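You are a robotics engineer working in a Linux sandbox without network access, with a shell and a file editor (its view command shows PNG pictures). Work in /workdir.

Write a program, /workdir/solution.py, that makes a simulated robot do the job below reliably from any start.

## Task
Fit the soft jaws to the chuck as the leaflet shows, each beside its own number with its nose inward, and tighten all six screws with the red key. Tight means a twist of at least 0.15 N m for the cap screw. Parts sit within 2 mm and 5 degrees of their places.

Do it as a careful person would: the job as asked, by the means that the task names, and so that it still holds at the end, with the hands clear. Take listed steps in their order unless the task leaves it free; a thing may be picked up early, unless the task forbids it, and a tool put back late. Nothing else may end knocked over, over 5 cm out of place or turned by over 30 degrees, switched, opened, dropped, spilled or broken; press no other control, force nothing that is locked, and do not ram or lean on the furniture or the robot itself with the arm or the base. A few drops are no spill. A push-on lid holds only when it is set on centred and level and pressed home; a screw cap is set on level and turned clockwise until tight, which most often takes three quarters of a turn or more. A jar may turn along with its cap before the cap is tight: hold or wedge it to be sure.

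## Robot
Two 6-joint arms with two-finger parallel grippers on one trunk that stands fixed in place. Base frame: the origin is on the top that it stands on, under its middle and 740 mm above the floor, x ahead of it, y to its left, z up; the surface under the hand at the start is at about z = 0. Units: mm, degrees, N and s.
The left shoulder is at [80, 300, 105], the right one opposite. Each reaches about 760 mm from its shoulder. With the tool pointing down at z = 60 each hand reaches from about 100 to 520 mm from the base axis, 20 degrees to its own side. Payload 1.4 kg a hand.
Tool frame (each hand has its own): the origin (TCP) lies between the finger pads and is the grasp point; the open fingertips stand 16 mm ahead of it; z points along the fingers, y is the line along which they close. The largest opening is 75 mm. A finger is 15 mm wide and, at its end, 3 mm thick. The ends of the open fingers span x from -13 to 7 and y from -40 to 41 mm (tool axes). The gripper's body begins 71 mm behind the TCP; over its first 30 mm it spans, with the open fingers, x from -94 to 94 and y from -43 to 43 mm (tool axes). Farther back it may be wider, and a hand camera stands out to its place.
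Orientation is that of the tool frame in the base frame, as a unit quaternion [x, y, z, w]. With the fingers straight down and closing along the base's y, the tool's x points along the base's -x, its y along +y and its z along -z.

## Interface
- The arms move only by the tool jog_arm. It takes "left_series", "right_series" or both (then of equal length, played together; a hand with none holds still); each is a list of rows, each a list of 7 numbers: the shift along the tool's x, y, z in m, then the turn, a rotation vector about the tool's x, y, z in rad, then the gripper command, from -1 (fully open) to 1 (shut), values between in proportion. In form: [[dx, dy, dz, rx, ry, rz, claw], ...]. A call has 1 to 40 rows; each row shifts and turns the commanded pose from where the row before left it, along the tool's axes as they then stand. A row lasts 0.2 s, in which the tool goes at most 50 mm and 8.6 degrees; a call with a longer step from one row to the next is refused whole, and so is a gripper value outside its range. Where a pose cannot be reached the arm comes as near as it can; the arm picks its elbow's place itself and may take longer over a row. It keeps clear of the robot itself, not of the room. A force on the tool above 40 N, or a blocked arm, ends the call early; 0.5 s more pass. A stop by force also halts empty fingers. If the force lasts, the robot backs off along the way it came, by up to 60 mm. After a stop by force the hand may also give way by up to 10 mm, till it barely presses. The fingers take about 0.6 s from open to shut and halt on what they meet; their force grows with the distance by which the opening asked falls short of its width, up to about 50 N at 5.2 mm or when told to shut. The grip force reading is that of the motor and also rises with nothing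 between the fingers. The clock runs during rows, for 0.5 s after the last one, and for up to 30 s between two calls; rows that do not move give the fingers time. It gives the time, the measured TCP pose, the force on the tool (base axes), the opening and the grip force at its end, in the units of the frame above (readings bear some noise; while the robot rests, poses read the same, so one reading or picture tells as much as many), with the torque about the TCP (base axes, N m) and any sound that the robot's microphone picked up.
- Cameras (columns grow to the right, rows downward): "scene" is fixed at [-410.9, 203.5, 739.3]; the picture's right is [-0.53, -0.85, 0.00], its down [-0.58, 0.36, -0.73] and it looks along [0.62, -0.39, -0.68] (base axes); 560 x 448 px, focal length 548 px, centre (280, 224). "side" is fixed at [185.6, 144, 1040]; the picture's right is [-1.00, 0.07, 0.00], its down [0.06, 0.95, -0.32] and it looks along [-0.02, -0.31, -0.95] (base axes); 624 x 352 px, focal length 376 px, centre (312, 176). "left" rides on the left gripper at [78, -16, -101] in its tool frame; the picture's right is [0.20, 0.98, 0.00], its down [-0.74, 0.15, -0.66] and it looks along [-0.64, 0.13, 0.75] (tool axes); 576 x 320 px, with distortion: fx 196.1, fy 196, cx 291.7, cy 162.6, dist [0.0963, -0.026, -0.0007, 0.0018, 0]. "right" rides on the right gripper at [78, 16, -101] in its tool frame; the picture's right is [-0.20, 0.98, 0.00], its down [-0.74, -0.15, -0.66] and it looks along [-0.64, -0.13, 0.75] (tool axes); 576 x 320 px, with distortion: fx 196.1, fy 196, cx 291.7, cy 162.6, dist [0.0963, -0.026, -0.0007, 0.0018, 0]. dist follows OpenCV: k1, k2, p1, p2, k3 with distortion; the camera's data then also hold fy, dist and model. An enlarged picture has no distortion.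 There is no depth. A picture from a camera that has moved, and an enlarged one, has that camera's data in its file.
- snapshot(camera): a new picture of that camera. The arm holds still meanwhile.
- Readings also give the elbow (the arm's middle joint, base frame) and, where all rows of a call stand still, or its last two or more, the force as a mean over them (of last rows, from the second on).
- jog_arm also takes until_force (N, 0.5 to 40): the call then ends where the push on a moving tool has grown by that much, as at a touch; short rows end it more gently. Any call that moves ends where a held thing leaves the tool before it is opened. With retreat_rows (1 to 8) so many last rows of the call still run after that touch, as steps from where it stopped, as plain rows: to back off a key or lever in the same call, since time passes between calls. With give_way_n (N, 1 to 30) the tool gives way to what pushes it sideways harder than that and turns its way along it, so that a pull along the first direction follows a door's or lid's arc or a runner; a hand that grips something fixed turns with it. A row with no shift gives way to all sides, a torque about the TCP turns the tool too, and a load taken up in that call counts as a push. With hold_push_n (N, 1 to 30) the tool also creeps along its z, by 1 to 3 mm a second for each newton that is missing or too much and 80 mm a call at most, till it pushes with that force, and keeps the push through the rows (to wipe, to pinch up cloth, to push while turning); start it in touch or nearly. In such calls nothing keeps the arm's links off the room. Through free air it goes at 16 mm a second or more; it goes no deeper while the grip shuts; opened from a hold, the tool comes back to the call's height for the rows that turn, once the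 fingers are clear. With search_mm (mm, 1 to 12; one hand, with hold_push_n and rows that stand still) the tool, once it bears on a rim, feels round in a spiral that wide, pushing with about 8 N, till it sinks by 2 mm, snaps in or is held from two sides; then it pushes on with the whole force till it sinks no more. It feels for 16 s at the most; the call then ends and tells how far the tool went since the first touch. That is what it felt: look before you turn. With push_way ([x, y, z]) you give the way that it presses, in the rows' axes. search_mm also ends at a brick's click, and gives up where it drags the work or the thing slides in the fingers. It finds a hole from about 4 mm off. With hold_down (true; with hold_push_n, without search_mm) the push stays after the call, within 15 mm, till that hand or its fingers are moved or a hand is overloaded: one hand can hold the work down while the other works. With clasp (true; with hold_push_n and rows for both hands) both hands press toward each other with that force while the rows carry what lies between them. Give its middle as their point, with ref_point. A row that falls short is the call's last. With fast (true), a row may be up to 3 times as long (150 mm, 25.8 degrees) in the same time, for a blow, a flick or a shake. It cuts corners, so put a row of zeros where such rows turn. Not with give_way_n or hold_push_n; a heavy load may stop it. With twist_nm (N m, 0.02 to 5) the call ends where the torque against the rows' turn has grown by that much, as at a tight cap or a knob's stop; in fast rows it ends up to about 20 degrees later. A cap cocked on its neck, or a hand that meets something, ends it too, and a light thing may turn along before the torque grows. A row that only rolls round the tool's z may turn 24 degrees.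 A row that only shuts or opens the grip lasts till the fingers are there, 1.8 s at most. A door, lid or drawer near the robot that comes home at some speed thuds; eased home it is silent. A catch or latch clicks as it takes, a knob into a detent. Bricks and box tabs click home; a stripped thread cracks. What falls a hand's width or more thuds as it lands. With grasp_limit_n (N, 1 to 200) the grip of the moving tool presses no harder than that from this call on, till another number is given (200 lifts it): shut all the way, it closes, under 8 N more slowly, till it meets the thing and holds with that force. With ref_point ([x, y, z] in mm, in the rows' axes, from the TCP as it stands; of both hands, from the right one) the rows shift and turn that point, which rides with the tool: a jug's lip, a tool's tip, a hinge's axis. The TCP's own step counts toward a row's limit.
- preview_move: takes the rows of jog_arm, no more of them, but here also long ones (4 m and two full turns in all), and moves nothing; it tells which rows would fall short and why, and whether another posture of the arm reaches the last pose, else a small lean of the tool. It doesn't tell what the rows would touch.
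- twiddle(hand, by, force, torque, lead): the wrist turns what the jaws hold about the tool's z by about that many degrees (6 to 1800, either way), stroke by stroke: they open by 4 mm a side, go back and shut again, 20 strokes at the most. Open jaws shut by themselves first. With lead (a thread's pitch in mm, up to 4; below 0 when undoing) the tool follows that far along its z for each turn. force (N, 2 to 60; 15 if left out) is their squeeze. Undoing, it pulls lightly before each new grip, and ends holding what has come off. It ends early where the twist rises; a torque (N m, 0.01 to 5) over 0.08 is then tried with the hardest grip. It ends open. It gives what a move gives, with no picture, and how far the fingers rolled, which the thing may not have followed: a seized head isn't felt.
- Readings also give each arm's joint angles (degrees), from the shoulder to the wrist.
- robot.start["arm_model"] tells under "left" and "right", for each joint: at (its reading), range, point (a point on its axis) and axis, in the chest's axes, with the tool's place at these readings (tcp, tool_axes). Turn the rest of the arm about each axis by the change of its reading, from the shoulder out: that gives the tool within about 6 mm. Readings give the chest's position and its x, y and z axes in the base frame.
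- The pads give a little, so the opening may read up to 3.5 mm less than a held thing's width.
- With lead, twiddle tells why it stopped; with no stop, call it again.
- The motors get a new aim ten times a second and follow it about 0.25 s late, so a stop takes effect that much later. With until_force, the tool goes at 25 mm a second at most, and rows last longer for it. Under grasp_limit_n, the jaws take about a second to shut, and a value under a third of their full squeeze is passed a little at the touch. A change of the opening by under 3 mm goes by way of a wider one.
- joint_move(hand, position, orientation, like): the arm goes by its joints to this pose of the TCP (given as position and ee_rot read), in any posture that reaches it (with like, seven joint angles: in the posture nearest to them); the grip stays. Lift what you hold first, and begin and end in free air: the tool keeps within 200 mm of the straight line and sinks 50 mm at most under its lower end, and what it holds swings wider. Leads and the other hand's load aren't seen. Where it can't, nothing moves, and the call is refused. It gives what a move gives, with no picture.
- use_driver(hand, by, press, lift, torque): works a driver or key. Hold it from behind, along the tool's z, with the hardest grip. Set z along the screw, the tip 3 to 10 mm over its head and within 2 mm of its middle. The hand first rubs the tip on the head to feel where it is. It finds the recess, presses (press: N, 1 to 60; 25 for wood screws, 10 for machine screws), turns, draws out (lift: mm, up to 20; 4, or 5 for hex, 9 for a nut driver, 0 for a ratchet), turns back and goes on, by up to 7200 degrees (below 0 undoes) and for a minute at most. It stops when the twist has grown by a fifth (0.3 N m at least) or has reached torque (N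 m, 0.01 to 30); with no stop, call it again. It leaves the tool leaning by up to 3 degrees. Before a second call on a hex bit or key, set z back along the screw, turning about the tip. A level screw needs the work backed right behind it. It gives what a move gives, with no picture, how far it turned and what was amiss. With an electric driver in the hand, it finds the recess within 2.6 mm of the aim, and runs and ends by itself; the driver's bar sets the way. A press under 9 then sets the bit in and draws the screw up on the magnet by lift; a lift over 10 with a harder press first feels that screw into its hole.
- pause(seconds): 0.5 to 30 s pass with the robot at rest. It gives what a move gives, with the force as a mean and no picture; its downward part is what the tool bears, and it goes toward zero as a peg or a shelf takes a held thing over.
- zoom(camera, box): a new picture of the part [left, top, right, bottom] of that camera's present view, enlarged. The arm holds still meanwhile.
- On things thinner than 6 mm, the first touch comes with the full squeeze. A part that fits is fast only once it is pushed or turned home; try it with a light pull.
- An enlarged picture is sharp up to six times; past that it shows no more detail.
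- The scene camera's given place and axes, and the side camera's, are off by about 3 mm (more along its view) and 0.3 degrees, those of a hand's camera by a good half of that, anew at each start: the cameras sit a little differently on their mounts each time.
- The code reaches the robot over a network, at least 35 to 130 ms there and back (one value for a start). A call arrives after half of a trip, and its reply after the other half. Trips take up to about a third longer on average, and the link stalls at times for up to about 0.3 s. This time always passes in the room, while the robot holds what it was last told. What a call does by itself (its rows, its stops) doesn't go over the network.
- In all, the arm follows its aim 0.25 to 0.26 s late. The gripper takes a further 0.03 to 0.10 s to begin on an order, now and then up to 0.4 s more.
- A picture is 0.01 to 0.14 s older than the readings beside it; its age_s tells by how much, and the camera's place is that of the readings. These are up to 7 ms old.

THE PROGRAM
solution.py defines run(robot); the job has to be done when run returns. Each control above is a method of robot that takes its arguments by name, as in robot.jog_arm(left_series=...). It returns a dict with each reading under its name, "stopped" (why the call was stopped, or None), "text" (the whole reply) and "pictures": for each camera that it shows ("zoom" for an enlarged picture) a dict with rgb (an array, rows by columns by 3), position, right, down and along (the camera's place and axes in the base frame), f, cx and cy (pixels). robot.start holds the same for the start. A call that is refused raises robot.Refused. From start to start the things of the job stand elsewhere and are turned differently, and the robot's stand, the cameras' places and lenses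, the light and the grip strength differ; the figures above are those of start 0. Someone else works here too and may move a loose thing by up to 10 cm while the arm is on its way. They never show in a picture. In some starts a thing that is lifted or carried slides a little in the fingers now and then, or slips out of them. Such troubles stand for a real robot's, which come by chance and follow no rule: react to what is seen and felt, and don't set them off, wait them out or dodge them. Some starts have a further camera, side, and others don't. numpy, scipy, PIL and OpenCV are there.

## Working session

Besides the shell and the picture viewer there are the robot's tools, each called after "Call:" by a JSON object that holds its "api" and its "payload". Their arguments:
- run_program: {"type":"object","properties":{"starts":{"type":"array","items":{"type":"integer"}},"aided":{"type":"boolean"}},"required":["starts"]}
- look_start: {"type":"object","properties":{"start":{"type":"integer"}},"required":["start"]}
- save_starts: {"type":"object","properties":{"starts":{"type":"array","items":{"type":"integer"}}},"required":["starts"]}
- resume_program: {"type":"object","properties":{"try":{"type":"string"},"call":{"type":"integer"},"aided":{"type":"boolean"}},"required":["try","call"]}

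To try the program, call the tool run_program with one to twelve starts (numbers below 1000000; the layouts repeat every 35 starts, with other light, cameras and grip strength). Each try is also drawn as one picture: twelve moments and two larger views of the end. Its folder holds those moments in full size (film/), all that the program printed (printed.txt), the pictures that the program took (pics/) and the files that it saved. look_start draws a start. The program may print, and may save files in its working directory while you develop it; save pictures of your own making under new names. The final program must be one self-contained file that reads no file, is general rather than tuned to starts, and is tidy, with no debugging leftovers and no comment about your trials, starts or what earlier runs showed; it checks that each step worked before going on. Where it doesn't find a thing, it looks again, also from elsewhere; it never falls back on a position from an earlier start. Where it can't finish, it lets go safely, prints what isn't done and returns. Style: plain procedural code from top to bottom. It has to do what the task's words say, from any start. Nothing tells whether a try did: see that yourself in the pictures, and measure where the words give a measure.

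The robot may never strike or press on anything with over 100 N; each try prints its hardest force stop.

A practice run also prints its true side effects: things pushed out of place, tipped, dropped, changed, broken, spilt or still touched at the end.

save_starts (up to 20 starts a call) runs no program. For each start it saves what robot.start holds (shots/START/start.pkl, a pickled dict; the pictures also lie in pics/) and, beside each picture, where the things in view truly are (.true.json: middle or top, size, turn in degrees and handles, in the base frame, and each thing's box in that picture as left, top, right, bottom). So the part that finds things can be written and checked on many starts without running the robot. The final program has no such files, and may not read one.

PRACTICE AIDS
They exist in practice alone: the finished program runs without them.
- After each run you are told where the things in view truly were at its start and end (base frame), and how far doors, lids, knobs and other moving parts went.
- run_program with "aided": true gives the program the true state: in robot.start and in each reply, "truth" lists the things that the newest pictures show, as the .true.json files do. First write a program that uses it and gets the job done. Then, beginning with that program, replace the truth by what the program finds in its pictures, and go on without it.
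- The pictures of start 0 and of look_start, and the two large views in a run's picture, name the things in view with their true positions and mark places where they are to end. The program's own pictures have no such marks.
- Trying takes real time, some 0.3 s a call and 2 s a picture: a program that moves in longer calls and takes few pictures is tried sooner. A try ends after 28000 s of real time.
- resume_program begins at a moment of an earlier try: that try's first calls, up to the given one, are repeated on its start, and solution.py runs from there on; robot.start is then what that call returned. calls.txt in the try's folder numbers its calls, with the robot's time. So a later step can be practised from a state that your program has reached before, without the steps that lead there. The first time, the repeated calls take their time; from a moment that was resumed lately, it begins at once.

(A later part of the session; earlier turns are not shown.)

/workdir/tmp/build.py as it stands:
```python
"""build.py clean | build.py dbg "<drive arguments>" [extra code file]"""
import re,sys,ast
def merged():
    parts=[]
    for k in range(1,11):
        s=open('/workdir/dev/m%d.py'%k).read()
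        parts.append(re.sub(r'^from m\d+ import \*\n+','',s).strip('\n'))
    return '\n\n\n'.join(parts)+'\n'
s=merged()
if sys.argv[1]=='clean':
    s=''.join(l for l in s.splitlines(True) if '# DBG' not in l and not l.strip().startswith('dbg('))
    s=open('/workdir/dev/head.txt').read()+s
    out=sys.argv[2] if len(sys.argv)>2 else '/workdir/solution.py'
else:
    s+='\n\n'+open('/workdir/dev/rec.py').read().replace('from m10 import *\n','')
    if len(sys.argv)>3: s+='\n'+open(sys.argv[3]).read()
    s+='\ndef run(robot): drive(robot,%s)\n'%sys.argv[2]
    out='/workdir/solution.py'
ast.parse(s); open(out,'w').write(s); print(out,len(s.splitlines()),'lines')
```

```bash
cd /workdir/tmp; cp -r ../dev dev_065; python build.py clean /tmp/clean_try.py && cd /tmp && python -c "
import clean_try, ast, builtins
src=open('/tmp/clean_try.py').read()
tree=ast.parse(src)
names={n.id for n in ast.walk(tree) if isinstance(n,ast.Name) and isinstance(n.ctx,ast.Load)}
stores={n.id for n in ast.walk(tree) if isinstance(n,ast.Name) and isinstance(n.ctx,ast.Store)}|{a.arg for n in ast.walk(tree) if isinstance(n,ast.arguments) for a in n.args+n.kwonlyargs+([n.vararg] if n.vararg else [])+([n.kwarg] if n.kwarg else [])}|{n.name for n in ast.walk(tree) if isinstance(n,ast.ExceptHandler) and n.name}
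print('undefined:',names-stores-set(dir(clean_try))-set(dir(builtins)))
defs=[n.name for n in tree.body if isinstance(n,ast.FunctionDef)]
print('unused:',[d for d in defs if d not in names])
"; cd /workdir/tmp; python build.py dbg ""; cat ../dev/rec.py
```

```text
/tmp/clean_try.py 2254 lines
undefined: {'mean', 'link', 'in_handle'}
unused: ['run']
/workdir/solution.py 2362 lines
"""Development helpers: call counting, checkpoints."""
import pickle, time, copy, types, sys, traceback
from m10 import *
np.set_printoptions(precision=2,suppress=True,linewidth=200)
NOW=[0]; LOG=[]
class Counted:
    def __init__(s,robot,n=0): s.r=robot; s.n=n; s.start=robot.start; s.Refused=robot.Refused
    def __getattr__(s,name):
        f=getattr(s.r,name)
        def g(**k):
            out=f(**k); s.n+=1; s.last=out; NOW[0]=s.n
            open('trace.txt','a').write('#%d %s %s\n%s\n'%(s.n,name,{a:(len(v) if a.endswith('series') else v) for a,v in k.items()},out['text'] if name!='zoom' else ''))
            if out.get('sound') or 'sound' in out['text'] or 'heard' in out['text']: dbg('  [call %d] SOUND'%s.n,[l for l in out['text'].split('\n') if 'sound' in l or 'heard' in l])
            return out
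        return g
class Pk(pickle.Pickler):
    def persistent_id(s,o): return o.__name__ if isinstance(o,types.FunctionType) and o.__name__.endswith('_outline') else None
class Un(pickle.Unpickler):
    def persistent_load(s,n): return globals()[n]
    def find_class(s,m,n): return globals()[n] if n.endswith('_outline') else super().find_class(m,n)
def save(name,robot,arms,**state):
    for a in arms: a.robot=None; a.reading={k:v for k,v in a.reading.items() if k!='pictures'}
    with open(name+'.pkl','wb') as f: Pk(f).dump((robot.n,arms,state))
    for a in arms: a.robot=robot
def load(path,robot):
    n,arms,state=Un(open(path,'rb')).load(); r=Counted(robot,n)
    for a in arms: a.robot=r
    return r,arms,state
def pack(pic):
    p=copy.copy(pic); p.blurs={}; p.rgb=cv2.imencode(".jpg",(pic.rgb if pic.rgb.dtype=="u1" else np.clip(np.exp(pic.rgb/40)-24.5,0,255).astype("u1"))[...,::-1],[1,96,cv2.IMWRITE_JPEG_SAMPLING_FACTOR,cv2.IMWRITE_JPEG_SAMPLING_FACTOR_444])[1]; p.hidden=cv2.imencode('.png',pic.hidden)[1]; return p
def record(tag,pic,thing,pose,**more): LOG.append(dict(tag=tag,pic=pack(pic),outline=thing.outline if thing else None,pose=pose,call=NOW[0],**more))
def dump():
    with open('log.pkl','ab') as f:
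        for e in LOG: Pk(f).dump(e)
    LOG.clear()
def hook():
    space=globals(); _locate,_wide=locate,wide_view
    def locate_(picture,thing,poses,*a,**k):
        f=_locate(picture,thing,poses,*a,**k); record(thing.kind,picture,thing,f.pose.copy(),prior=poses[0].copy(),share=f.share); return f
    def wide_(arm):
        p=_wide(arm); record('wide',p,None,None); return p
    space['locate'],space['wide_view']=locate_,wide_
def drive(robot,resume=None,steps=90,until=None,prep=None,most_bad=99):
    hook(); t0=time.time(); c0=time.process_time()
    if resume: robot,(A,L),S=load('/workdir/runs/'+resume+'.pkl',robot); job=S['job']; n0=int(resume.split('/s')[-1])+1
    else: robot=Counted(robot); A,job=begin(robot); n0=0
    if prep: prep(A,job)
    bad=0
    try:
        for n in range(n0,n0+steps):
            going=attempt(A,job); bad+=job.failures>0
            save('s%d'%n,robot,[A,A.other],job=job); dump()
            dbg('== step %d call %d at %.0f s cpu %.0f sim %.0f'%(n,robot.n,time.time()-t0,time.process_time()-c0,A.reading['time']))
            if not going: finish(A,job); break
            if bad>most_bad or until and until(A,job): break
        report(A,job)
    except Exception: traceback.print_exc(file=sys.stdout)
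    finally: dump()
    return A,job
```

```bash
cd /tmp; grep -nw "mean\b" clean_try.py | grep -v "np.mean\|\.mean(" | head; grep -nw "link\|in_handle" clean_try.py | head
```

```text
1020:        def mean(width, dx, dy):
1023:        (paper, a), (table, b) = mean(105, 0, 3), mean(105, 0, -2)
1026:            (inner, a), (outer, b) = mean(5, side * 49, 3), mean(5, side * 57, 3)
143:    def link(pitch, length):
147:    elbow = shoulder + link(q[..., 1], arm.upper)
148:    hinge = elbow + link(q[..., 1] + q[..., 2] - arm.crook, arm.fore)
149:    wrist = hinge - link(pitch, arm.neck)
616:    def in_handle(P):
620:    return np.vstack([handle[shown], unless_overlapped(drum(eye, 7, 79, 90, RED, 5, (1, 0), .3), eye, in_handle),
621:                      unless_overlapped(hex_shaft(eye, max(sunk, 5), 79), eye, lambda P: in_handle(P) | in_drum(7.5, 79, 92)(P))])
```

Call:
{"api": "run_program", "payload": {"starts": [39,41,42,45,47,49,51,52,53,58,59,61]}}

```text
start 39: the program ran to its end; ended at 1968 s after 1409 calls; force stops 0; side effects: none; picture: runs/065_start39/film.png
truly, at the start (base frame, mm): soft jaw middle [133.0, -139.0, 15.0], turned -101.0 degrees; soft jaw middle [119.0, 37.0, 15.0], turned 76.0 degrees; soft jaw middle [239.0, 41.0, 15.0], turned 52.0 degrees; cap screw middle [398.0, -318.0, 18.0], turned -177.0 degrees; cap screw middle [404.0, -410.0, 18.0], turned 57.0 degrees; cap screw middle [463.0, -470.0, 18.0], turned 3.0 degrees; cap screw middle [427.0, -255.0, 18.0], turned -76.0 degrees; cap screw middle [637.0, -247.0, 18.0], turned -20.0 degrees; chuck leaflet middle [500.0, 80.0, 133.0], turned -30.0 degrees; t-handle hex key middle [651.0, -368.0, 65.0], turned -45.0 degrees; g clamp middle [233.0, 488.0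, 13.0], turned -60.0 degrees
truly, at the end (base frame, mm): soft jaw middle [193.0, -34.0, 13.0], turned -106.0 degrees; soft jaw middle [305.0, -133.0, 77.0], turned 165.0 degrees; soft jaw middle [342.0, -18.0, 19.0], turned 135.0 degrees; cap screw middle [404.0, -410.0, 18.0], turned 57.0 degrees; cap screw middle [463.0, -470.0, 18.0], turned 3.0 degrees; cap screw middle [427.0, -255.0, 18.0], turned -76.0 degrees; g clamp middle [233.0, 488.0, 13.0], turned -60.0 degrees; chuck leaflet middle [500.0, 80.0, 133.0], turned -30.0 degrees
Trying again: the jaw slipped from the fingers
Trying again: the jaw isn't where it was seen
Trying again: the jaw slipped from the fingers
Trying again: the jaw slipped from the fingers
Not done: 2 jaws aren't fitted, 6 screws aren't in and 6 aren't tight.

start 41: the program ran to its end; ended at 2036 s after 1131 calls; force stops 0; side effects: ch key is still touched; picture: runs/065_start41/film.png
truly, at the start (base frame, mm): soft jaw middle [250.0, 51.0, 15.0], turned -139.0 degrees; soft jaw middle [125.0, 11.0, 15.0], turned 70.0 degrees; soft jaw middle [297.0, 6.0, 15.0], turned 25.0 degrees; cap screw middle [417.0, -325.0, 24.0], turned 45.0 degrees; cap screw middle [449.0, -357.0, 24.0], turned 45.0 degrees; cap screw middle [365.0, -411.0, 18.0], turned -127.0 degrees; cap screw middle [448.0, -118.0, 18.0], turned 123.0 degrees; cap screw middle [555.0, -243.0, 18.0], turned 139.0 degrees; cap screw middle [587.0, -219.0, 18.0], turned 70.0 degrees; g clamp middle [198.0, 453.0, 13.0], turned -60.0 degrees; t-handle hex key middle [615.0, -403.0, 65.0], turned -45.0 degrees; chuck leaflet middle [466.0, 88.0, 133.0], turned -37.0 degrees
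truly, at the end (base frame, mm): soft jaw middle [348.0, -147.0, 77.0], turned 45.0 degrees; soft jaw middle [269.0, -168.0, 77.0], turned 165.0 degrees; soft jaw middle [327.0, -225.0, 77.0], turned -75.0 degrees; cap screw middle [274.0, -169.0, 76.0], turned 18.0 degrees; cap screw middle [363.0, -132.0, 76.0], turned 68.0 degrees; cap screw middle [344.0, -151.0, 76.0], turned -64.0 degrees; cap screw middle [332.0, -246.0, 76.0], turned 120.0 degrees; cap screw middle [249.0, -163.0, 76.0], turned 110.0 degrees; cap screw middle [326.0, -221.0, 76.0], turned 126.0 degrees; t-handle hex key middle [613.0, -402.0, 120.0], turned -45.0 degrees; g clamp middle [198.0, 453.0, 13.0], turned -60.0 degrees; wooden mallet middle [912.0, -247.0, 30.0], turned -39.0 degrees
Trying again: the key can't be brought there
Trying again: the key can't be brought there
Trying again: the key can't be brought there
Trying again: the key can't be brought there
Trying again: the key can't be brought there
Trying again: the key can't be brought there
Trying again: the key can't be brought there
Trying again: the key can't be brought there
Trying again: the key can't be brought there
Trying again: the key can't be brought there
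Trying again: the key can't be brought there
Trying again: the key can't be brought there
Trying again: the key can't be brought there
Trying again: the key can't be brought there
Trying again: the key can't be brought there
Not done: the key isn't back in its holder.

start 42: the program ran to its end; ended at 2836 s after 1785 calls; force stops 0; side effects: none; picture: runs/065_start42/film.png
truly, at the start (base frame, mm): soft jaw middle [188.0, -41.0, 15.0], turned 38.0 degrees; soft jaw middle [159.0, 83.0, 15.0], turned 39.0 degrees; soft jaw middle [386.0, -51.0, 15.0], turned -148.0 degrees; cap screw middle [329.0, -321.0, 18.0], turned -9.0 degrees; cap screw middle [493.0, -416.0, 18.0], turned -20.0 degrees; cap screw middle [605.0, -445.0, 18.0], turned -79.0 degrees; cap screw middle [484.0, -286.0, 24.0], turned -101.0 degrees; cap screw middle [604.0, -204.0, 18.0], turned 73.0 degrees; cap screw middle [650.0, -411.0, 18.0], turned 93.0 degrees; g clamp middle [304.0, 417.0, 13.0], turned -60.0 degrees; chuck leaflet middle [552.0, 65.0, 133.0], turned -53.0 degrees
truly, at the end (base frame, mm): soft jaw middle [453.0, -183.0, 77.0], turned 45.0 degrees; soft jaw middle [376.0, -203.0, 77.0], turned 165.0 degrees; soft jaw middle [433.0, -261.0, 77.0], turned -75.0 degrees; cap screw middle [469.0, -168.0, 76.0], turned -8.0 degrees; cap screw middle [450.0, -186.0, 76.0], turned 3.0 degrees; cap screw middle [432.0, -256.0, 76.0], turned -135.0 degrees; cap screw middle [355.0, -198.0, 76.0], turned -85.0 degrees; cap screw middle [438.0, -281.0, 76.0], turned -50.0 degrees; cap screw middle [380.0, -205.0, 76.0], turned 77.0 degrees; duct tape middle [-14.0, 750.0, 24.0], turned -45.0 degrees; g clamp middle [304.0, 417.0, 13.0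], turned -60.0 degrees; electric motor middle [-182.0, 882.0, 56.0], turned -65.0 degrees
Trying again: the screw isn't where it was seen
Trying again: a screw isn't found
Trying again: the screw isn't where it was seen
Trying again: the screw isn't where it was seen
Trying again: the screw isn't where it was seen
Trying again: the screw isn't where it was seen
Trying again: the screw isn't where it was seen
Trying again: the screw isn't where it was seen
Trying again: the screw isn't where it was seen
Trying again: a screw isn't found
Trying again: the key can't be brought there
Done: three jaws are fitted, six screws are tight and the key is back in its holder.

start 45: the program ran to its end; ended at 1882 s after 1019 calls; force stops 0; side effects: none; picture: runs/065_start45/film.png
truly, at the start (base frame, mm): soft jaw middle [179.0, -55.0, 15.0], turned 9.0 degrees; soft jaw middle [299.0, 149.0, 15.0], turned -88.0 degrees; soft jaw middle [332.0, -8.0, 15.0], turned 70.0 degrees; cap screw middle [435.0, -296.0, 18.0], turned 115.0 degrees; cap screw middle [439.0, -400.0, 18.0], turned -147.0 degrees; cap screw middle [431.0, -509.0, 18.0], turned -39.0 degrees; cap screw middle [549.0, -173.0, 18.0], turned -169.0 degrees; cap screw middle [536.0, -235.0, 18.0], turned 63.0 degrees; cap screw middle [587.0, -354.0, 24.0], turned 45.0 degrees; g clamp middle [269.0, 453.0, 13.0], turned -60.0 degrees; t-handle hex key middle [686.0, -403.0, 65.0], turned -45.0 degrees; chuck leaflet middle [643.0, 2.0, 133.0], turned -55.0 degrees
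truly, at the end (base frame, mm): soft jaw middle [418.0, -147.0, 77.0], turned 45.0 degrees; soft jaw middle [340.0, -168.0, 77.0], turned 165.0 degrees; soft jaw middle [397.0, -225.0, 77.0], turned -75.0 degrees; cap screw middle [396.0, -221.0, 76.0], turned -87.0 degrees; cap screw middle [415.0, -151.0, 76.0], turned 32.0 degrees; cap screw middle [403.0, -246.0, 76.0], turned 148.0 degrees; cap screw middle [320.0, -163.0, 76.0], turned 17.0 degrees; g clamp middle [269.0, 453.0, 13.0], turned -60.0 degrees; duct tape middle [-49.0, 785.0, 24.0], turned -45.0 degrees
Done: three jaws are fitted, six screws are tight and the key is back in its holder.

start 47: the program ran to its end; ended at 1931 s after 1096 calls; force stops 0; side effects: none; picture: runs/065_start47/film.png
truly, at the start (base frame, mm): soft jaw middle [101.0, -97.0, 15.0], turned -33.0 degrees; soft jaw middle [107.0, 5.0, 15.0], turned 58.0 degrees; soft jaw middle [190.0, -62.0, 15.0], turned -7.0 degrees; cap screw middle [355.0, -423.0, 18.0], turned -22.0 degrees; cap screw middle [441.0, -391.0, 18.0], turned 135.0 degrees; cap screw middle [437.0, -482.0, 18.0], turned 159.0 degrees; cap screw middle [436.0, -267.0, 18.0], turned 171.0 degrees; cap screw middle [490.0, -457.0, 18.0], turned 164.0 degrees; cap screw middle [573.0, -338.0, 18.0], turned -19.0 degrees; g clamp middle [198.0, 453.0, 13.0], turned -60.0 degrees; t-handle hex key middle [615.0, -403.0, 65.0], turned -45.0 degrees; chuck leaflet middle [535.0, -39.0, 133.0], turned -52.0 degrees
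truly, at the end (base frame, mm): soft jaw middle [347.0, -147.0, 77.0], turned 45.0 degrees; soft jaw middle [270.0, -169.0, 77.0], turned 165.0 degrees; soft jaw middle [327.0, -226.0, 77.0], turned -75.0 degrees; cap screw middle [363.0, -132.0, 76.0], turned 10.0 degrees; cap screw middle [274.0, -169.0, 76.0], turned 60.0 degrees; cap screw middle [344.0, -151.0, 76.0], turned -139.0 degrees; cap screw middle [326.0, -221.0, 76.0], turned 145.0 degrees; cap screw middle [332.0, -246.0, 76.0], turned 105.0 degrees; cap screw middle [249.0, -163.0, 76.0], turned 13.0 degrees; g clamp middle [198.0, 453.0, 13.0], turned -60.0 degrees; duct tape middle [-120.0, 785.0, 24.0], turned -45.0 degrees
Trying again: a screw doesn't find its hole
Done: three jaws are fitted, six screws are tight and the key is back in its holder.

start 49: the program ran to its end; ended at 2032 s after 1153 calls; force stops 0; side effects: none; picture: runs/065_start49/film.png
truly, at the start (base frame, mm): soft jaw middle [155.0, 41.0, 15.0], turned -88.0 degrees; soft jaw middle [194.0, 136.0, 15.0], turned -115.0 degrees; soft jaw middle [208.0, -46.0, 15.0], turned 20.0 degrees; cap screw middle [393.0, -226.0, 24.0], turned -168.0 degrees; cap screw middle [484.0, -322.0, 24.0], turned 45.0 degrees; cap screw middle [523.0, -385.0, 18.0], turned -165.0 degrees; cap screw middle [567.0, -207.0, 18.0], turned -114.0 degrees; cap screw middle [519.0, -221.0, 18.0], turned 41.0 degrees; cap screw middle [552.0, -318.0, 24.0], turned 45.0 degrees; t-handle hex key middle [651.0, -368.0, 65.0], turned -45.0 degrees; g clamp middle [233.0, 488.0, 13.0], turned -60.0 degrees; chuck leaflet middle [593.0, 49.0, 133.0], turned -48.0 degrees
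truly, at the end (base frame, mm): soft jaw middle [382.0, -112.0, 77.0], turned 45.0 degrees; soft jaw middle [305.0, -133.0, 77.0], turned 165.0 degrees; soft jaw middle [362.0, -190.0, 77.0], turned -75.0 degrees; cap screw middle [309.0, -134.0, 76.0], turned 24.0 degrees; cap screw middle [380.0, -115.0, 76.0], turned 68.0 degrees; cap screw middle [284.0, -127.0, 76.0], turned -118.0 degrees; cap screw middle [361.0, -186.0, 76.0], turned -58.0 degrees; cap screw middle [368.0, -211.0, 76.0], turned 40.0 degrees; cap screw middle [398.0, -97.0, 76.0], turned 27.0 degrees; g clamp middle [233.0, 488.0, 13.0], turned -60.0 degrees; duct tape middle [-85.0, 820.0, 24.0], turned -45.0 degrees
Done: three jaws are fitted, six screws are tight and the key is back in its holder.

start 51: the program ran to its end; ended at 297 s after 233 calls; force stops 0; side effects: none; picture: runs/065_start51/film.png
truly, at the start (base frame, mm): soft jaw middle [163.0, -64.0, 15.0], turned 111.0 degrees; soft jaw middle [167.0, 99.0, 15.0], turned 2.0 degrees; soft jaw middle [298.0, 8.0, 15.0], turned 56.0 degrees; cap screw middle [291.0, -307.0, 18.0], turned 139.0 degrees; cap screw middle [250.0, -371.0, 18.0], turned -126.0 degrees; cap screw middle [510.0, -482.0, 18.0], turned -144.0 degrees; cap screw middle [453.0, -240.0, 18.0], turned -10.0 degrees; cap screw middle [539.0, -260.0, 18.0], turned 93.0 degrees; cap screw middle [446.0, -430.0, 18.0], turned 51.0 degrees; t-handle hex key middle [651.0, -368.0, 65.0], turned -45.0 degrees; g clamp middle [233.0, 488.0, 13.0], turned -60.0 degrees; chuck leaflet middle [603.0, 44.0, 133.0], turned -60.0 degrees
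truly, at the end (base frame, mm): soft jaw middle [408.0, -129.0, 69.0], turned 38.0 degrees; soft jaw middle [210.0, -39.0, 15.0], turned -180.0 degrees; soft jaw middle [64.0, -158.0, 13.0], turned 75.0 degrees; cap screw middle [291.0, -307.0, 18.0], turned 139.0 degrees; cap screw middle [250.0, -371.0, 18.0], turned -126.0 degrees; cap screw middle [510.0, -482.0, 18.0], turned -144.0 degrees; cap screw middle [453.0, -240.0, 18.0], turned -10.0 degrees; cap screw middle [539.0, -260.0, 18.0], turned 93.0 degrees; cap screw middle [446.0, -430.0, 18.0], turned 51.0 degrees; g clamp middle [233.0, 488.0, 13.0], turned -60.0 degrees; duct tape middle [-85.0, 820.0, 24.0], turned -45.0 degrees
Trying again: a jaw doesn't sit
Trying again: a jaw is out of reach
Trying again: a jaw is out of reach
Trying again: the jaw slipped from the fingers
Trying again: a jaw is out of reach
Trying again: a jaw is out of reach
Trying again: a jaw is out of reach
Trying again: the jaw slipped from the fingers
Trying again: a jaw is out of reach
Trying again: a jaw is out of reach
Trying again: a jaw is out of reach
Trying again: a jaw is out of reach
Trying again: a jaw is out of reach
Trying again: a jaw is out of reach
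Trying again: a jaw is out of reach
Trying again: a jaw is out of reach
Not done: 3 jaws aren't fitted, 6 screws aren't in and 6 aren't tight.

start 52: the program ran to its end; ended at 2733 s after 1545 calls; force stops 0; side effects: ch key is still touched; picture: runs/065_start52/film.png
truly, at the start (base frame, mm): soft jaw middle [207.0, -78.0, 15.0], turned 132.0 degrees; soft jaw middle [285.0, 86.0, 15.0], turned 147.0 degrees; soft jaw middle [307.0, -42.0, 15.0], turned 17.0 degrees; cap screw middle [303.0, -419.0, 18.0], turned -73.0 degrees; cap screw middle [514.0, -472.0, 18.0], turned -63.0 degrees; cap screw middle [559.0, -515.0, 18.0], turned 93.0 degrees; cap screw middle [454.0, -311.0, 24.0], turned 154.0 degrees; cap screw middle [578.0, -369.0, 18.0], turned -98.0 degrees; cap screw middle [591.0, -460.0, 18.0], turned -67.0 degrees; g clamp middle [269.0, 382.0, 13.0], turned -60.0 degrees; chuck leaflet middle [597.0, -40.0, 133.0], turned -52.0 degrees
truly, at the end (base frame, mm): soft jaw middle [418.0, -218.0, 77.0], turned 45.0 degrees; soft jaw middle [340.0, -239.0, 77.0], turned 165.0 degrees; soft jaw middle [388.0, -256.0, 68.0], turned -24.0 degrees; cap screw middle [415.0, -221.0, 76.0], turned -47.0 degrees; cap screw middle [322.0, -364.0, 5.0], turned -37.0 degrees; cap screw middle [433.0, -203.0, 76.0], turned 122.0 degrees; cap screw middle [320.0, -233.0, 76.0], turned 167.0 degrees; cap screw middle [345.0, -240.0, 76.0], turned -45.0 degrees; t-handle hex key middle [710.0, -481.0, 122.0], turned -45.0 degrees; duct tape middle [-49.0, 714.0, 24.0], turned -45.0 degrees; g clamp middle [269.0, 382.0, 13.0], turned -60.0 degrees; wooden mallet middle [983.0, -318.0, 30.0], turned -39.0 degrees; electric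 motor middle [-217.0, 846.0, 56.0], turned -65.0 degrees
Trying again: the key doesn't find a screw's socket
Trying again: the key doesn't find a screw's socket
Trying again: the key doesn't find a screw's socket
Trying again: the key doesn't find a screw's socket
Trying again: the key doesn't find its holder
Trying again: the key doesn't find its holder
Trying again: the key doesn't find a screw's socket
Trying again: the key doesn't find a screw's socket
Trying again: the key doesn't find a screw's socket
Trying again: the key doesn't find a screw's socket
Trying again: the key doesn't find its holder
Trying again: the key doesn't find its holder
Trying again: the key doesn't find a screw's socket
Trying again: the key doesn't find a screw's socket
Trying again: the key doesn't find its holder
Trying again: the key doesn't find its holder
Trying again: the key doesn't find its holder
Not done: 0 jaws aren't fitted, 0 screws aren't in and 2 aren't tight.

start 53: the program ran to its end; ended at 1916 s after 1019 calls; force stops 0; side effects: none; picture: runs/065_start53/film.png
truly, at the start (base frame, mm): soft jaw middle [250.0, 107.0, 15.0], turned 90.0 degrees; soft jaw middle [143.0, 26.0, 15.0], turned -5.0 degrees; soft jaw middle [339.0, -21.0, 15.0], turned 87.0 degrees; cap screw middle [268.0, -391.0, 18.0], turned -107.0 degrees; cap screw middle [520.0, -357.0, 24.0], turned 45.0 degrees; cap screw middle [421.0, -340.0, 18.0], turned -156.0 degrees; cap screw middle [523.0, -125.0, 18.0], turned -105.0 degrees; cap screw middle [584.0, -298.0, 18.0], turned 108.0 degrees; cap screw middle [494.0, -452.0, 18.0], turned -155.0 degrees; g clamp middle [269.0, 453.0, 13.0], turned -60.0 degrees; t-handle hex key middle [686.0, -403.0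, 65.0], turned -45.0 degrees; chuck leaflet middle [612.0, 23.0, 133.0], turned -38.0 degrees
truly, at the end (base frame, mm): soft jaw middle [418.0, -147.0, 77.0], turned 45.0 degrees; soft jaw middle [340.0, -168.0, 77.0], turned 165.0 degrees; soft jaw middle [397.0, -225.0, 77.0], turned -75.0 degrees; cap screw middle [396.0, -221.0, 76.0], turned -179.0 degrees; cap screw middle [433.0, -132.0, 76.0], turned 73.0 degrees; cap screw middle [403.0, -246.0, 76.0], turned -149.0 degrees; cap screw middle [345.0, -169.0, 76.0], turned 168.0 degrees; cap screw middle [320.0, -163.0, 76.0], turned 45.0 degrees; cap screw middle [415.0, -151.0, 76.0], turned -126.0 degrees; duct tape middle [-49.0, 785.0, 24.0], turned -45.0 degrees; g clamp middle [269.0, 453.0, 13.0], turned -60.0 degrees
Done: three jaws are fitted, six screws are tight and the key is back in its holder.

start 58: the program ran to its end; ended at 2014 s after 1147 calls; force stops 0; side effects: ch key is still touched; picture: runs/065_start58/film.png
truly, at the start (base frame, mm): soft jaw middle [291.0, 35.0, 15.0], turned 159.0 degrees; soft jaw middle [237.0, 161.0, 15.0], turned -87.0 degrees; soft jaw middle [153.0, -60.0, 15.0], turned -61.0 degrees; cap screw middle [272.0, -351.0, 18.0], turned -60.0 degrees; cap screw middle [324.0, -368.0, 18.0], turned -139.0 degrees; cap screw middle [461.0, -455.0, 18.0], turned 79.0 degrees; cap screw middle [485.0, -212.0, 18.0], turned 11.0 degrees; cap screw middle [518.0, -311.0, 18.0], turned -107.0 degrees; cap screw middle [588.0, -285.0, 18.0], turned 101.0 degrees; g clamp middle [198.0, 453.0, 13.0], turned -60.0 degrees; t-handle hex key middle [615.0, -403.0, 65.0], turned -45.0 degrees; chuck leaflet middle [577.0, 4.0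, 133.0], turned -48.0 degrees
truly, at the end (base frame, mm): soft jaw middle [347.0, -147.0, 77.0], turned 45.0 degrees; soft jaw middle [269.0, -168.0, 77.0], turned 165.0 degrees; soft jaw middle [327.0, -225.0, 77.0], turned -75.0 degrees; cap screw middle [363.0, -132.0, 76.0], turned -3.0 degrees; cap screw middle [332.0, -246.0, 76.0], turned -143.0 degrees; cap screw middle [344.0, -151.0, 76.0], turned 135.0 degrees; cap screw middle [326.0, -221.0, 76.0], turned -48.0 degrees; cap screw middle [249.0, -163.0, 76.0], turned -128.0 degrees; cap screw middle [274.0, -169.0, 76.0], turned 76.0 degrees; t-handle hex key middle [615.0, -404.0, 118.0], turned -46.0 degrees; g clamp middle [198.0, 453.0, 13.0], turned -60.0 degrees; wooden mallet middle [912.0, -247.0, 30.0], turned -39.0 degrees; chuck leaflet middle [577.0, 4.0, 133.0], turned -48.0 degrees
Trying again: the right hand is held up
Trying again: the key can't be brought there
Trying again: the key can't be brought there
Trying again: the key can't be brought there
Trying again: the key can't be brought there
Trying again: the key can't be brought there
Trying again: the key can't be brought there
Trying again: the key can't be brought there
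Trying again: the key can't be brought there
Trying again: the key can't be brought there
Trying again: the key can't be brought there
Trying again: the key can't be brought there
Trying again: the key can't be brought there
Trying again: the key can't be brought there
Trying again: the key can't be brought there
Trying again: the key can't be brought there
Not done: the key isn't back in its holder.

start 59: the program ran to its end; ended at 1914 s after 1049 calls; force stops 0; side effects: none; picture: runs/065_start59/film.png
truly, at the start (base frame, mm): soft jaw middle [341.0, 163.0, 15.0], turned 109.0 degrees; soft jaw middle [101.0, -39.0, 15.0], turned -154.0 degrees; soft jaw middle [159.0, -104.0, 15.0], turned 34.0 degrees; cap screw middle [418.0, -298.0, 18.0], turned -10.0 degrees; cap screw middle [453.0, -337.0, 18.0], turned 79.0 degrees; cap screw middle [468.0, -462.0, 18.0], turned -52.0 degrees; cap screw middle [491.0, -218.0, 18.0], turned -76.0 degrees; cap screw middle [540.0, -261.0, 18.0], turned -127.0 degrees; cap screw middle [604.0, -169.0, 18.0], turned -85.0 degrees; t-handle hex key middle [651.0, -368.0, 65.0], turned -45.0 degrees; g clamp middle [233.0, 488.0, 13.0], turned -60.0 degrees; chuck leaflet middle [613.0, 37.0, 133.0], turned -39.0 degrees
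truly, at the end (base frame, mm): soft jaw middle [383.0, -112.0, 77.0], turned 45.0 degrees; soft jaw middle [305.0, -133.0, 77.0], turned 165.0 degrees; soft jaw middle [362.0, -190.0, 77.0], turned -75.0 degrees; cap screw middle [380.0, -115.0, 76.0], turned -1.0 degrees; cap screw middle [398.0, -97.0, 76.0], turned 61.0 degrees; cap screw middle [368.0, -211.0, 76.0], turned -47.0 degrees; cap screw middle [361.0, -186.0, 76.0], turned -101.0 degrees; cap screw middle [309.0, -134.0, 76.0], turned 155.0 degrees; cap screw middle [284.0, -127.0, 76.0], turned -112.0 degrees; g clamp middle [233.0, 488.0, 13.0], turned -60.0 degrees; duct tape middle [-85.0, 820.0, 24.0], turned -45.0 degrees
Done: three jaws are fitted, six screws are tight and the key is back in its holder.

start 61: the program ran to its end; ended at 279 s after 196 calls; force stops 0; side effects: none; picture: runs/065_start61/film.png
truly, at the start (base frame, mm): soft jaw middle [139.0, 32.0, 15.0], turned 162.0 degrees; soft jaw middle [204.0, 153.0, 15.0], turned 56.0 degrees; soft jaw middle [244.0, 87.0, 15.0], turned 44.0 degrees; cap screw middle [302.0, -265.0, 18.0], turned 174.0 degrees; cap screw middle [414.0, -251.0, 24.0], turned 45.0 degrees; cap screw middle [394.0, -390.0, 18.0], turned 145.0 degrees; cap screw middle [417.0, -184.0, 24.0], turned 45.0 degrees; cap screw middle [479.0, -192.0, 18.0], turned 88.0 degrees; cap screw middle [564.0, -221.0, 18.0], turned 172.0 degrees; t-handle hex key middle [580.0, -297.0, 65.0], turned -45.0 degrees; g clamp middle [163.0, 559.0, 13.0], turned -60.0 degrees; chuck leaflet middle [519.0, 123.0, 133.0], turned -50.0 degrees
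truly, at the end (base frame, mm): soft jaw middle [333.0, -66.0, 69.0], turned 43.0 degrees; soft jaw middle [136.0, -5.0, 15.0], turned -139.0 degrees; soft jaw middle [119.0, -162.0, 15.0], turned -40.0 degrees; cap screw middle [302.0, -265.0, 18.0], turned 174.0 degrees; cap screw middle [414.0, -251.0, 24.0], turned 45.0 degrees; cap screw middle [394.0, -390.0, 18.0], turned 145.0 degrees; cap screw middle [417.0, -184.0, 24.0], turned 45.0 degrees; cap screw middle [479.0, -192.0, 18.0], turned 88.0 degrees; cap screw middle [564.0, -221.0, 18.0], turned 172.0 degrees; g clamp middle [163.0, 559.0, 13.0], turned -60.0 degrees
Trying again: the jaw isn't where it was seen
Trying again: a jaw doesn't sit
Trying again: a jaw is out of reach
Trying again: a jaw is out of reach
Trying again: a jaw is out of reach
Trying again: a jaw is out of reach
Trying again: a jaw is out of reach
Trying again: a jaw is out of reach
Trying again: a jaw is out of reach
Trying again: a jaw is out of reach
Trying again: a jaw is out of reach
Trying again: the jaw can't be gripped that way
Trying again: a jaw is out of reach
Trying again: a jaw is out of reach
Trying again: a jaw is out of reach
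Trying again: a jaw is out of reach
Trying again: a jaw is out of reach
Trying again: a jaw is out of reach
Trying again: a jaw is out of reach
Not done: 3 jaws aren't fitted, 6 screws aren't in and 6 aren't tight.
```

```bash
cd /workdir/dev; cat m7.py
```

```text
from m6 import *

# ---------------------------------------------------------------- the key

PROUD, PITCH = 6.5, 1.25
WORK_TILT, BLIND_TILT = 35., 62.


def mouth_of(hole):
    return apply(hole.jaw.pose, (hole.x, 0, 30))


def key_hold(tilt):
    """The tool's pose in the key's frame when the fingers hold its handle, at this angle to its shaft."""
    R = facing(0 * tilt, tilt)
    return frame([-12, 0, 99] - R @ [0, 0, -6], R)


def key_tilt(arm):
    return np.arctan2(arm.grip[2, 0], -arm.grip[2, 2]) / DEG


def creep_of(arm):
    """How far the key's handle has worked its way out of its place between the fingers."""
    return apply(key_hold(key_tilt(arm)) @ arm.grip, 100 * UP) - 100 * UP


def swivelled(arm, tilts):
    """The tool's poses in the held key's frame, were the key to turn between the fingers to these tilts."""
    return shifted(key_hold(tilts), (inverse(arm.grip) - key_hold(key_tilt(arm)))[:3, 3])


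def key_slips(shifts, leans):
    """Ways in which the key's handle can shift and turn between the fingers."""
    x, lean = grid(shifts, leans)
    return frame(np.c_[x, 0 * x, 0 * x] + 100 * UP, spin(1, lean * DEG)) @ frame(-100 * UP)


def check_key(arm):
    """Measure how the key lies in the hand, in pictures of its handle and its tip. Returns the latter.

    Past BLIND_TILT the tip is out of the camera's sight, and only a close fit is believed.
    """
    key, spread = arm.held, (5, 2, 5, 1, 5, 1)
    for enough in (.82, .55):
        pose = held_pose(arm)
        handle, tip = (prepare(look(arm, points)) for points in (apply(pose, np.c_[tuple(grid((-40, 40), (-9, 9), (82, 110)))]), box_about(pose[:3, 3], 22)))
        found = locate(handle, key, pose @ key_slips(0, range(-6, 7, 3)), 4, spread, False)
        found = fit([handle, tip], found.pose, key.outline, spread, reaches=(5, 3, 2.5, 2.5))
        dbg("      key", round(found.share, 2), found.count, between(pose, found.pose) / D6, "gap", arm.gap)
        if found.share > enough:
            key.pose, arm.grip = found.pose, inverse(true_pose(arm)) @ found.pose
        if found.share > enough or key_tilt(arm) > BLIND_TILT:
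            break
        check_grip(arm, 20, (15, 2, 15, 1, 15, 1), [key_slips((-10, 0, 10), lean) for lean in range(-15, 16, 3)])
    return tip


def take_key(arm, key):
    """Hold the key deep between the fingers, along its handle, and draw it out."""
    yaw, tilt = grid((0, -8, 8, -16, 16), np.arange(WORK_TILT, 76, 5))
    holds, turns = key_hold(tilt), frame(R=spin(2, yaw * DEG))
    merits = merit(*rate_stack(arm, key.pose @ turns @ holds, (0, 25, 55), 44, [key]), (12, 10)) - tilt / 60 - np.abs(yaw) / 40
    best = np.argmax(merits)
    if merits[best] < -5:
        raise Trouble("the key is out of reach")
    set_gap(arm, 44)
    travel(arm, shifted(key.pose @ turns[best] @ holds[best] @ frame((0, 0, -50)), 25 * UP))
    picture, found = sight(arm, key, 16)
    dbg("key hover", yaw[best], tilt[best], found.share, found.count, between(key.pose, found.pose) / D6, found.doubt)
    if found.share < .55:
        lose(arm, key, "isn't where it was seen")
    key.pose, key.home = (flat(*apply(found.pose, z * UP) - z * UP, yaw_of(found.pose)) @ turns[best] for z in (90, 40))
    key.outline, key.astray = make_key(key.pose).outline, False
    T = key.pose @ holds[best]
    glide(arm, shifted(T, 8 * UP) @ frame((0, 0, -30)))
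    heed(arm, .6)
    glide(arm, T, 5)
    close_on(arm, key, key.pose, (14, 21))
    glide(arm, shifted(T, 55 * UP), 5)
    check_key(arm)


def swivel_key(arm, tilt):
    """Change the key's angle to the fingers: grip it lightly and lever its shaft against a jaw's side."""
    back, holds = np.sign(key_tilt(arm) - tilt), swivelled(arm, np.linspace(key_tilt(arm), tilt, 9))
    levering = shifted(holds, np.linspace(0, -12 * back - 2, 9)[:, None] * [1, 0, 0])
    walls = np.array([jaw.pose @ flat(-4, side * 16.4, 6, 90 * side * back + a) for jaw in of_kind(arm, "jaw") for side in (-1, 1) for a in (0, -12, 12)])
    merits = np.min([merit(*rate_stack(arm, walls @ hold, (0, 45), 18, []), (15, 10)) for hold in levering[[0, -1]]], 0) - (np.arange(len(walls)) % 3 > 0) / 4
    if merits.max() < -5:
        raise Trouble("there is no room to swivel the key")
    wall = walls[np.argmax(merits)]
    clear = wall @ frame((8 * back, 0, 0))
    travel(arm, shifted(clear, 45 * UP) @ holds[0])
    glide(arm, clear @ holds[0], 6)
    glide(arm, wall @ holds[0], 3)
    play(arm, [arm.aim] * 3, grasp_limit_n=10)
    follow(arm, joints_for(arm, wall @ levering))
    play(arm, [arm.aim] * 3, grasp_limit_n=200)
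    arm.grip = inverse(holds[-1])
    glide(arm, clear @ holds[-1], 5)
    glide(arm, shifted(clear, 45 * UP) @ holds[-1])
    check_key(arm)
    dbg("swivel", merits.max(), tilt, key_tilt(arm))


def feel_in(arm, mouth, yaw):
    """Feel the level beside the mouth of a hole, then set the tip down here and there about it, till it goes in."""
    beside = mouth + polar(13, yaw + 90)
    steer(arm, [station(beside + z * UP, yaw, max(0, min(4, 1 - z / 2))) for z in (13, 13, 10, 7, 4, 1, -2, -5, -8, -11, -14, -14)])
    short = mouth[2] - tip_of(arm)[2]
    dbg("   level", spin(2, -yaw * DEG) @ (tip_of(arm) - beside))
    if short > 15:
        return False
    arm.grip = arm.grip @ frame(short * UP)
    for k in range(24):
        spot = mouth + spin(2, yaw * DEG) @ (polar(np.sqrt(k), 137.5 * k) * [1.6, 1.1, 0])
        steer(arm, straight(arm, mouth[2] + 5, yaw) + [station(spot + z * UP, yaw, push) for z, push in ((5, 0), (5, 0), (3, 0), (1, 1), (0, 4), (-1, 8), (-2, 8), (-2, 8))])
        dbg("   feel", k, spin(2, -yaw * DEG) @ (tip_of(arm) - mouth))
        if goes_on_down(arm, mouth[2], yaw):
            return True
    return False


def put_key(arm):
    """Swivel the key so far that the arm reaches its holder, and stand it there. After a miss, measure it anew first."""
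    key, home = arm.held, arm.held.home
    yaw, foot = yaw_of(home), home[:3, 3]
    if key.astray and key_tilt(arm) > BLIND_TILT:
        swivel_key(arm, WORK_TILT)
    key.astray, tilts = True, np.r_[key_tilt(arm), np.arange(45, 83, 2.5)]
    merits = merit(*rate_stack(arm, home @ swivelled(arm, tilts), (0, 25, 55), 44, []), (16, 8)) - tilts / 60
    if merits[0] < -5 < merits.max():
        swivel_key(arm, tilts[np.argmax(merits)])
    travel(arm, shifted(home, 55 * UP) @ inverse(arm.grip))
    check_key(arm)
    settle(arm, shifted(home, 53 * UP) @ inverse(arm.grip), arm.grip[:3, 3])
    if not feel_in(arm, foot + 40 * UP, yaw):
        steer(arm, straight(arm, foot[2] + 55, yaw))
        raise Trouble("the key doesn't find its holder")
    steer(arm, straight(arm, foot[2] + .5, yaw))
    dbg("key down", tip_of(arm) - foot)
    if tip_of(arm)[2] > foot[2] + 12:
        steer(arm, straight(arm, foot[2] + 55, yaw))
        raise Trouble("the key sticks in its holder")
    key.outline = make_key(home, 36).outline
    let_go(arm, 44)
    glide(arm, shifted(aimed_pose(arm) @ frame((0, 0, -50)), 25 * UP))
    found = sight(arm, key, 12)[1]
    dbg("key home", found.share, found.count)
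    if found.share < .55:
        lose(arm, key, "doesn't stand in its holder")


def plan_strokes(arm, head):
    """The yaws between which the arm can turn the key on this screw; at the end it may lean a little."""
    yaws = bearing_of(arm, head) + np.arange(-80, 81)
    poses = frame(head, spin(2, yaws * DEG)) @ shifted(key_hold(WORK_TILT), creep_of(arm) * [-1, 0, 0])
    spare = room(joints_for(arm, poses))
    free = clearance(arm, joints_for(arm, shifted(poses, -8 * UP)), None, of_kind(arm, "jaw", "screw"), False)
    for n in (120, 70):
        merits = [min(spare[i] + .5, spare[i - n:i].min() + 2.5, free[i - n:i + 1].min() - 3) for i in range(n, len(yaws))]
        dbg("plan strokes", n, max(merits))
        if max(merits) > 0:
            start = yaws[n + np.argmax(np.minimum(merits, 9) - np.abs(np.arange(len(merits)) - len(merits) / 2) / 100)]
            return start, start - n
    raise Trouble("there is no room to turn the key")


def twist_on(arm):
    """The torque that the key's tip meets."""
    force, moment = (np.array(arm.reading[arm.hand + name], float) for name in ("_ft_force", "_moment"))
    return (moment + np.cross((true_pose(arm)[:3, 3] - tip_of(arm)) / 1000, force))[2]


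def head_of(hole, jaw_pose):
    return apply(jaw_pose, (hole.x, 0, 30 + PROUD - min(hole.turned * PITCH / 360, 5)))


def sight_head(arm, hole):
    """Look at the key and the jaw. Returns where the top of the screw's head is."""
    picture = check_key(arm)
    for thing in of_kind(arm, "screw", "key"):
        cover_thing(picture, thing, 1.)
    found = locate(picture, hole.jaw, [hole.jaw.pose], 7, (4, 4, 4, 1.5, 1.5, 2), False)
    dbg("      jaw", round(found.share, 2), found.count, spin(2, -yaw_of(held_pose(arm)) * DEG) @ (head_of(hole, found.pose) - head_of(hole, hole.jaw.pose)))
    return head_of(hole, found.pose if found.share > .65 and found.count > 12 else hole.jaw.pose)


def drag_in(arm, head, yaw, sweep):
    """Drag the leaning tip over the head till its edge catches, turn it by sweep, and wag it upright till it drops."""
    spare = [room(joints_for(arm, station(head, yaw, 0, polar(lean, yaw))[0] @ inverse(arm.grip))) for lean in (7, -7)]
    ahead = yaw + 180 * (spare[0] < min(0, spare[1]))
    way, side = polar(1, ahead), polar(6, ahead + 90)
    steer(arm, [station(head - 1.5 * way + z * UP, yaw, 0, lean * way) for z, lean in ((5, 4), (4, 7), (3, 7))])
    heed(arm, .5)
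    drag = [station(head + x * way, yaw, push, 7 * way) for x, push in ((-1.5, 3), (-1.5, 9), (1, 9), (4, 9), (7, 9), (10, 9), (12, 9))]
    stop = steer(arm, drag + [station(head + 7 * way, yaw - a, 9, 6 * way) for a in range(5, sweep + 1, 5)], twist_nm=.25)
    yaw = held_yaw(arm, yaw) + 3 if stop else yaw - sweep
    wag = [station(head + 7 * way + np.cos(a * DEG) * side, yaw + 3 * np.sin(a * DEG), 9, (6 - a / 105) * way) for a in range(0, 720, 90)]
    steer(arm, wag + [station(head + polar(1, 90 * i), yaw + a, 12) for i, a in enumerate((4, 4, -5, -5, 0))])


def find_socket(arm, hole, yaws):
    """Set the key into the screw, at the first of these yaws and sweeps that does it. Returns the key's yaw."""
    for k, (yaw, sweep) in enumerate(yaws):
        now, above = held_yaw(arm, yaw), head_of(hole, hole.jaw.pose) + 6 * UP
        steer(arm, straight(arm, above[2], now) + swing(above, now, yaw, 8) + [station(above, yaw)])
        head = sight_head(arm, hole)
        drag_in(arm, head + k // 2 * polar(.6, arm.dice.uniform(0, 360)), yaw, sweep)
        x, y, z = tip_of(arm) - head
        dbg("   entry", k, sweep, spin(2, -yaw * DEG) @ (x, y, z), round(held_yaw(arm, yaw) - yaw))
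        if np.hypot(x, y) < 4 and z < .15 * k - 3.3:
            hole.turned += sweep / 2
            return held_yaw(arm, yaw)
    steer(arm, straight(arm, head[2] + 15, held_yaw(arm, yaw)))
    raise Trouble("the key doesn't find a screw's socket")


def reseat_key(arm, yaw):
    """While the key stands in a socket, loosen the grip and push the fingers down to their place on its handle."""
    tip, hold = tip_of(arm), shifted(key_hold(WORK_TILT), creep_of(arm) * [-1, -1, 0])
    steer(arm, [station(tip, yaw, 4)] * 2)
    play(arm, [arm.aim] * 3, grasp_limit_n=1)
    arm.grip = inverse(hold)
    try:
        for push in range(4, 37, 4):
            steer(arm, [station(tip, yaw, push)] * 3)
            if tip_of(arm)[2] < tip[2] + 1.5:
                break
        steer(arm, [station(tip, yaw, 2)] * 2)
    finally:
        play(arm, [arm.aim] * 3, grasp_limit_n=200)
    arm.grip = inverse(true_pose(arm)) @ frame(tip, held_pose(arm)[:3, :3])
    check_key(arm)
    dbg("   reseated", push, creep_of(arm), round(key_tilt(arm), 1))


def wring(arm, yaw, end):
    """Turn on by a little at a time, till the twist is well past what is asked."""
    tip = tip_of(arm)
    for more in (3, 6, 9, 12):
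        if yaw - more > end - 4:
            steer(arm, [station(tip, yaw - more, 8)] * 2)
            dbg("   wring", more, round(twist_on(arm), 2))
            if more > 3 and twist_on(arm) > .34:
                steer(arm, [station(tip, held_yaw(arm, yaw) + 4)] * 2)
                return True
    return False


def tighten(arm, hole):
    """Turn one screw down in strokes till it is tight."""
    for _ in range(3):
        if abs(key_tilt(arm) - WORK_TILT) > 7:
            swivel_key(arm, WORK_TILT)
    start, end = plan_strokes(arm, head_of(hole, hole.jaw.pose))
    known, blind = [], [(start - 10, 60)] * 3 + [((start + end) / 2 + 30, 60)] * 4
    travel(arm, flat(*mouth_of(hole) + 24 * UP, start - 10) @ inverse(arm.grip))
    for _ in range(50):
        first = find_socket(arm, hole, known + blind)
        dbg("      crept", creep_of(arm), round(key_tilt(arm), 1))
        if creep_of(arm)[2] < -3.5 or abs(key_tilt(arm) - WORK_TILT) > 4:
            reseat_key(arm, first)
        before = tip_of(arm)
        stop = first - end > 10 and steer(arm, swing(before, first, end, 7.5, 12), twist_nm=.25)
        last = held_yaw(arm, first)
        hole.turned += first - last
        dbg("   stroke", round(hole.turned), tip_of(arm) - before, round(last - end), round(twist_on(arm), 2), bool(stop))
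        hole.tight = bool(stop) and wring(arm, last, end)
        if hole.tight or hole.turned > 2800:
            break
        known = [(last + 60 * ((start - last + 3) // 60), 0)]
    steer(arm, straight(arm, mouth_of(hole)[2] + 20, held_yaw(arm, first)))
    if not hole.tight:
        raise Trouble("a screw doesn't get tight")
```

```bash
cd /workdir/runs; for s in 41 58; do echo "=== $s"; grep -n "TROUBLE" 065_start$s/dbg.txt | head -3; n=$(grep -n "TROUBLE the key can't" 065_start$s/dbg.txt | head -1 | cut -d: -f1); sed -n "$((n-22)),$((n+10))p" 065_start$s/dbg.txt | cut -c1-200; done
```

```text
=== 41
663:TROUBLE the key can't be brought there
666:TROUBLE the key can't be brought there
669:TROUBLE the key can't be brought there
      crept [-13.09   0.14   0.68] 37.6
   stroke 1285 [ 0.12  0.52 -0.44] 0 0.02 False
      key 0.88 68 [-0.29 -0.01 -0.12  0.02  0.14  0.07] gap 17.3
      jaw 0.89 24 [ 1.59 -0.72 -1.38]
   entry 0 0 [-1.77  1.36 -3.83] 0
      crept [-13.14   0.09   0.56] 37.8
   stroke 1405 [-0.24  0.54  0.13] 0 -0.01 False
      key 0.88 68 [ 0.99 -0.02 -0.24  0.01 -0.64  0.14] gap 17.3
      jaw 0.89 25 [ 1.41 -0.52 -1.62]
   entry 0 0 [-1.4   0.9  -3.94] 0
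      crept [-13.25   0.06   0.33] 37.1
STOP stopped in row 8 (right hand): the torque grew by the amount asked; the commanded pose is now the measured one 17.3 [ 33.88 -30.66 118.03  54.64  -7.92 -14.51]
   stroke 1452 [1.77 0.76 0.22] 73 -0.03 True
   wring 3 0.04
   wring 6 0.29
   wring 9 0.35
== step 17 call 1019 at 2090 s cpu 52 sim 1878
      key 0.75 62 [ 1.73  0.16  0.34  0.09 -0.61  0.31] gap 17.3
in hand 0.86 84 [ 0.89  0.26 -1.25  0.41  1.82  1.22] gap 17.3
      key 0.57 53 [-0.4   0.06  1.3  -0.16 -1.11 -0.51] gap 17.3
swivel 2.0 45.0 45.70817880743908
      key 0.87 73 [ 3.31 -0.5   1.11 -0.42 -2.68 -0.21] gap 17.3
TROUBLE the key can't be brought there
== step 18 call 1039 at 2127 s cpu 53 sim 1908
      key 0.87 74 [-0.09  0.    0.01  0.01  0.   -0.05] gap 17.3
TROUBLE the key can't be brought there
== step 19 call 1043 at 2133 s cpu 54 sim 1912
      key 0.86 73 [ 0.02  0.01  0.01  0.01 -0.01 -0.01] gap 17.3
TROUBLE the key can't be brought there
== step 20 call 1047 at 2137 s cpu 54 sim 1916
      key 0.86 73 [ 0.03 -0.01 -0.01 -0.   -0.    0.01] gap 17.3
TROUBLE the key can't be brought there
== step 21 call 1051 at 2142 s cpu 54 sim 1920
=== 58
83:TROUBLE the right hand is held up
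657:TROUBLE the key can't be brought there
660:TROUBLE the key can't be brought there
      key 0.59 49 [1.88 2.9  1.32 1.5  1.73 0.09] gap 17.2
in hand 0.96 89 [ 2.27  0.18  1.28 -0.    1.64 -0.1 ] gap 17.2
      key 0.95 74 [-0.41 -0.   -0.05 -0.02  0.1   0.1 ] gap 17.2
   reseated 4 [-15.29   0.17  -0.64] 36.7
   stroke 1400 [-0.49 -0.22 -1.96] 0 0.0 False
      key 0.94 73 [-0.3   0.03 -0.07  0.02  0.08  0.02] gap 17.2
      jaw 0.9 27 [-0.15 -0.62 -0.92]
   entry 0 0 [-0.14  0.34 -4.31] 0
      crept [-15.44   0.16  -0.71] 36.8
STOP stopped in row 8 (right hand): the torque grew by the amount asked; the commanded pose is now the measured one 17.2 [ 31.72 -30.   117.49  55.64 -12.31 -16.31]
   stroke 1443 [ 0.99  0.97 -0.09] 76 -0.02 True
   wring 3 0.03
   wring 6 0.24
   wring 9 0.4
== step 16 call 1021 at 2056 s cpu 55 sim 1835
      key 0.74 60 [ 6.16  0.2   0.77  0.16 -3.28 -0.  ] gap 17.2
in hand 0.87 85 [ 6.89  0.1  -0.81  0.48 -0.73  1.35] gap 17.2
      key 0.74 56 [ 0.28 -0.08 -0.11 -0.1  -0.03  0.47] gap 17.2
swivel 2.0 47.5 46.72262772963888
      key 0.7 65 [-0.04 -0.02  0.31 -0.18 -0.74 -0.12] gap 17.2
in hand 0.96 98 [ 1.15 -0.18  2.12 -0.52 -3.35 -1.22] gap 17.2
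      key 0.87 72 [-0.74  0.11  0.1   0.04  0.06 -0.28] gap 17.2
TROUBLE the key can't be brought there
== step 17 call 1045 at 2100 s cpu 57 sim 1868
      key 0.87 73 [-0.12  0.01  0.02 -0.    0.   -0.05] gap 17.2
TROUBLE the key can't be brought there
== step 18 call 1053 at 2115 s cpu 57 sim 1880
      key 0.87 73 [ 0.05 -0.   -0.   -0.   -0.02  0.02] gap 17.2
TROUBLE the key can't be brought there
== step 19 call 1061 at 2128 s cpu 57 sim 1892
      key 0.87 73 [-0.06  0.01  0.01  0.    0.   -0.01] gap 17.2
TROUBLE the key can't be brought there
== step 20 call 1069 at 2141 s cpu 58 sim 1904
```

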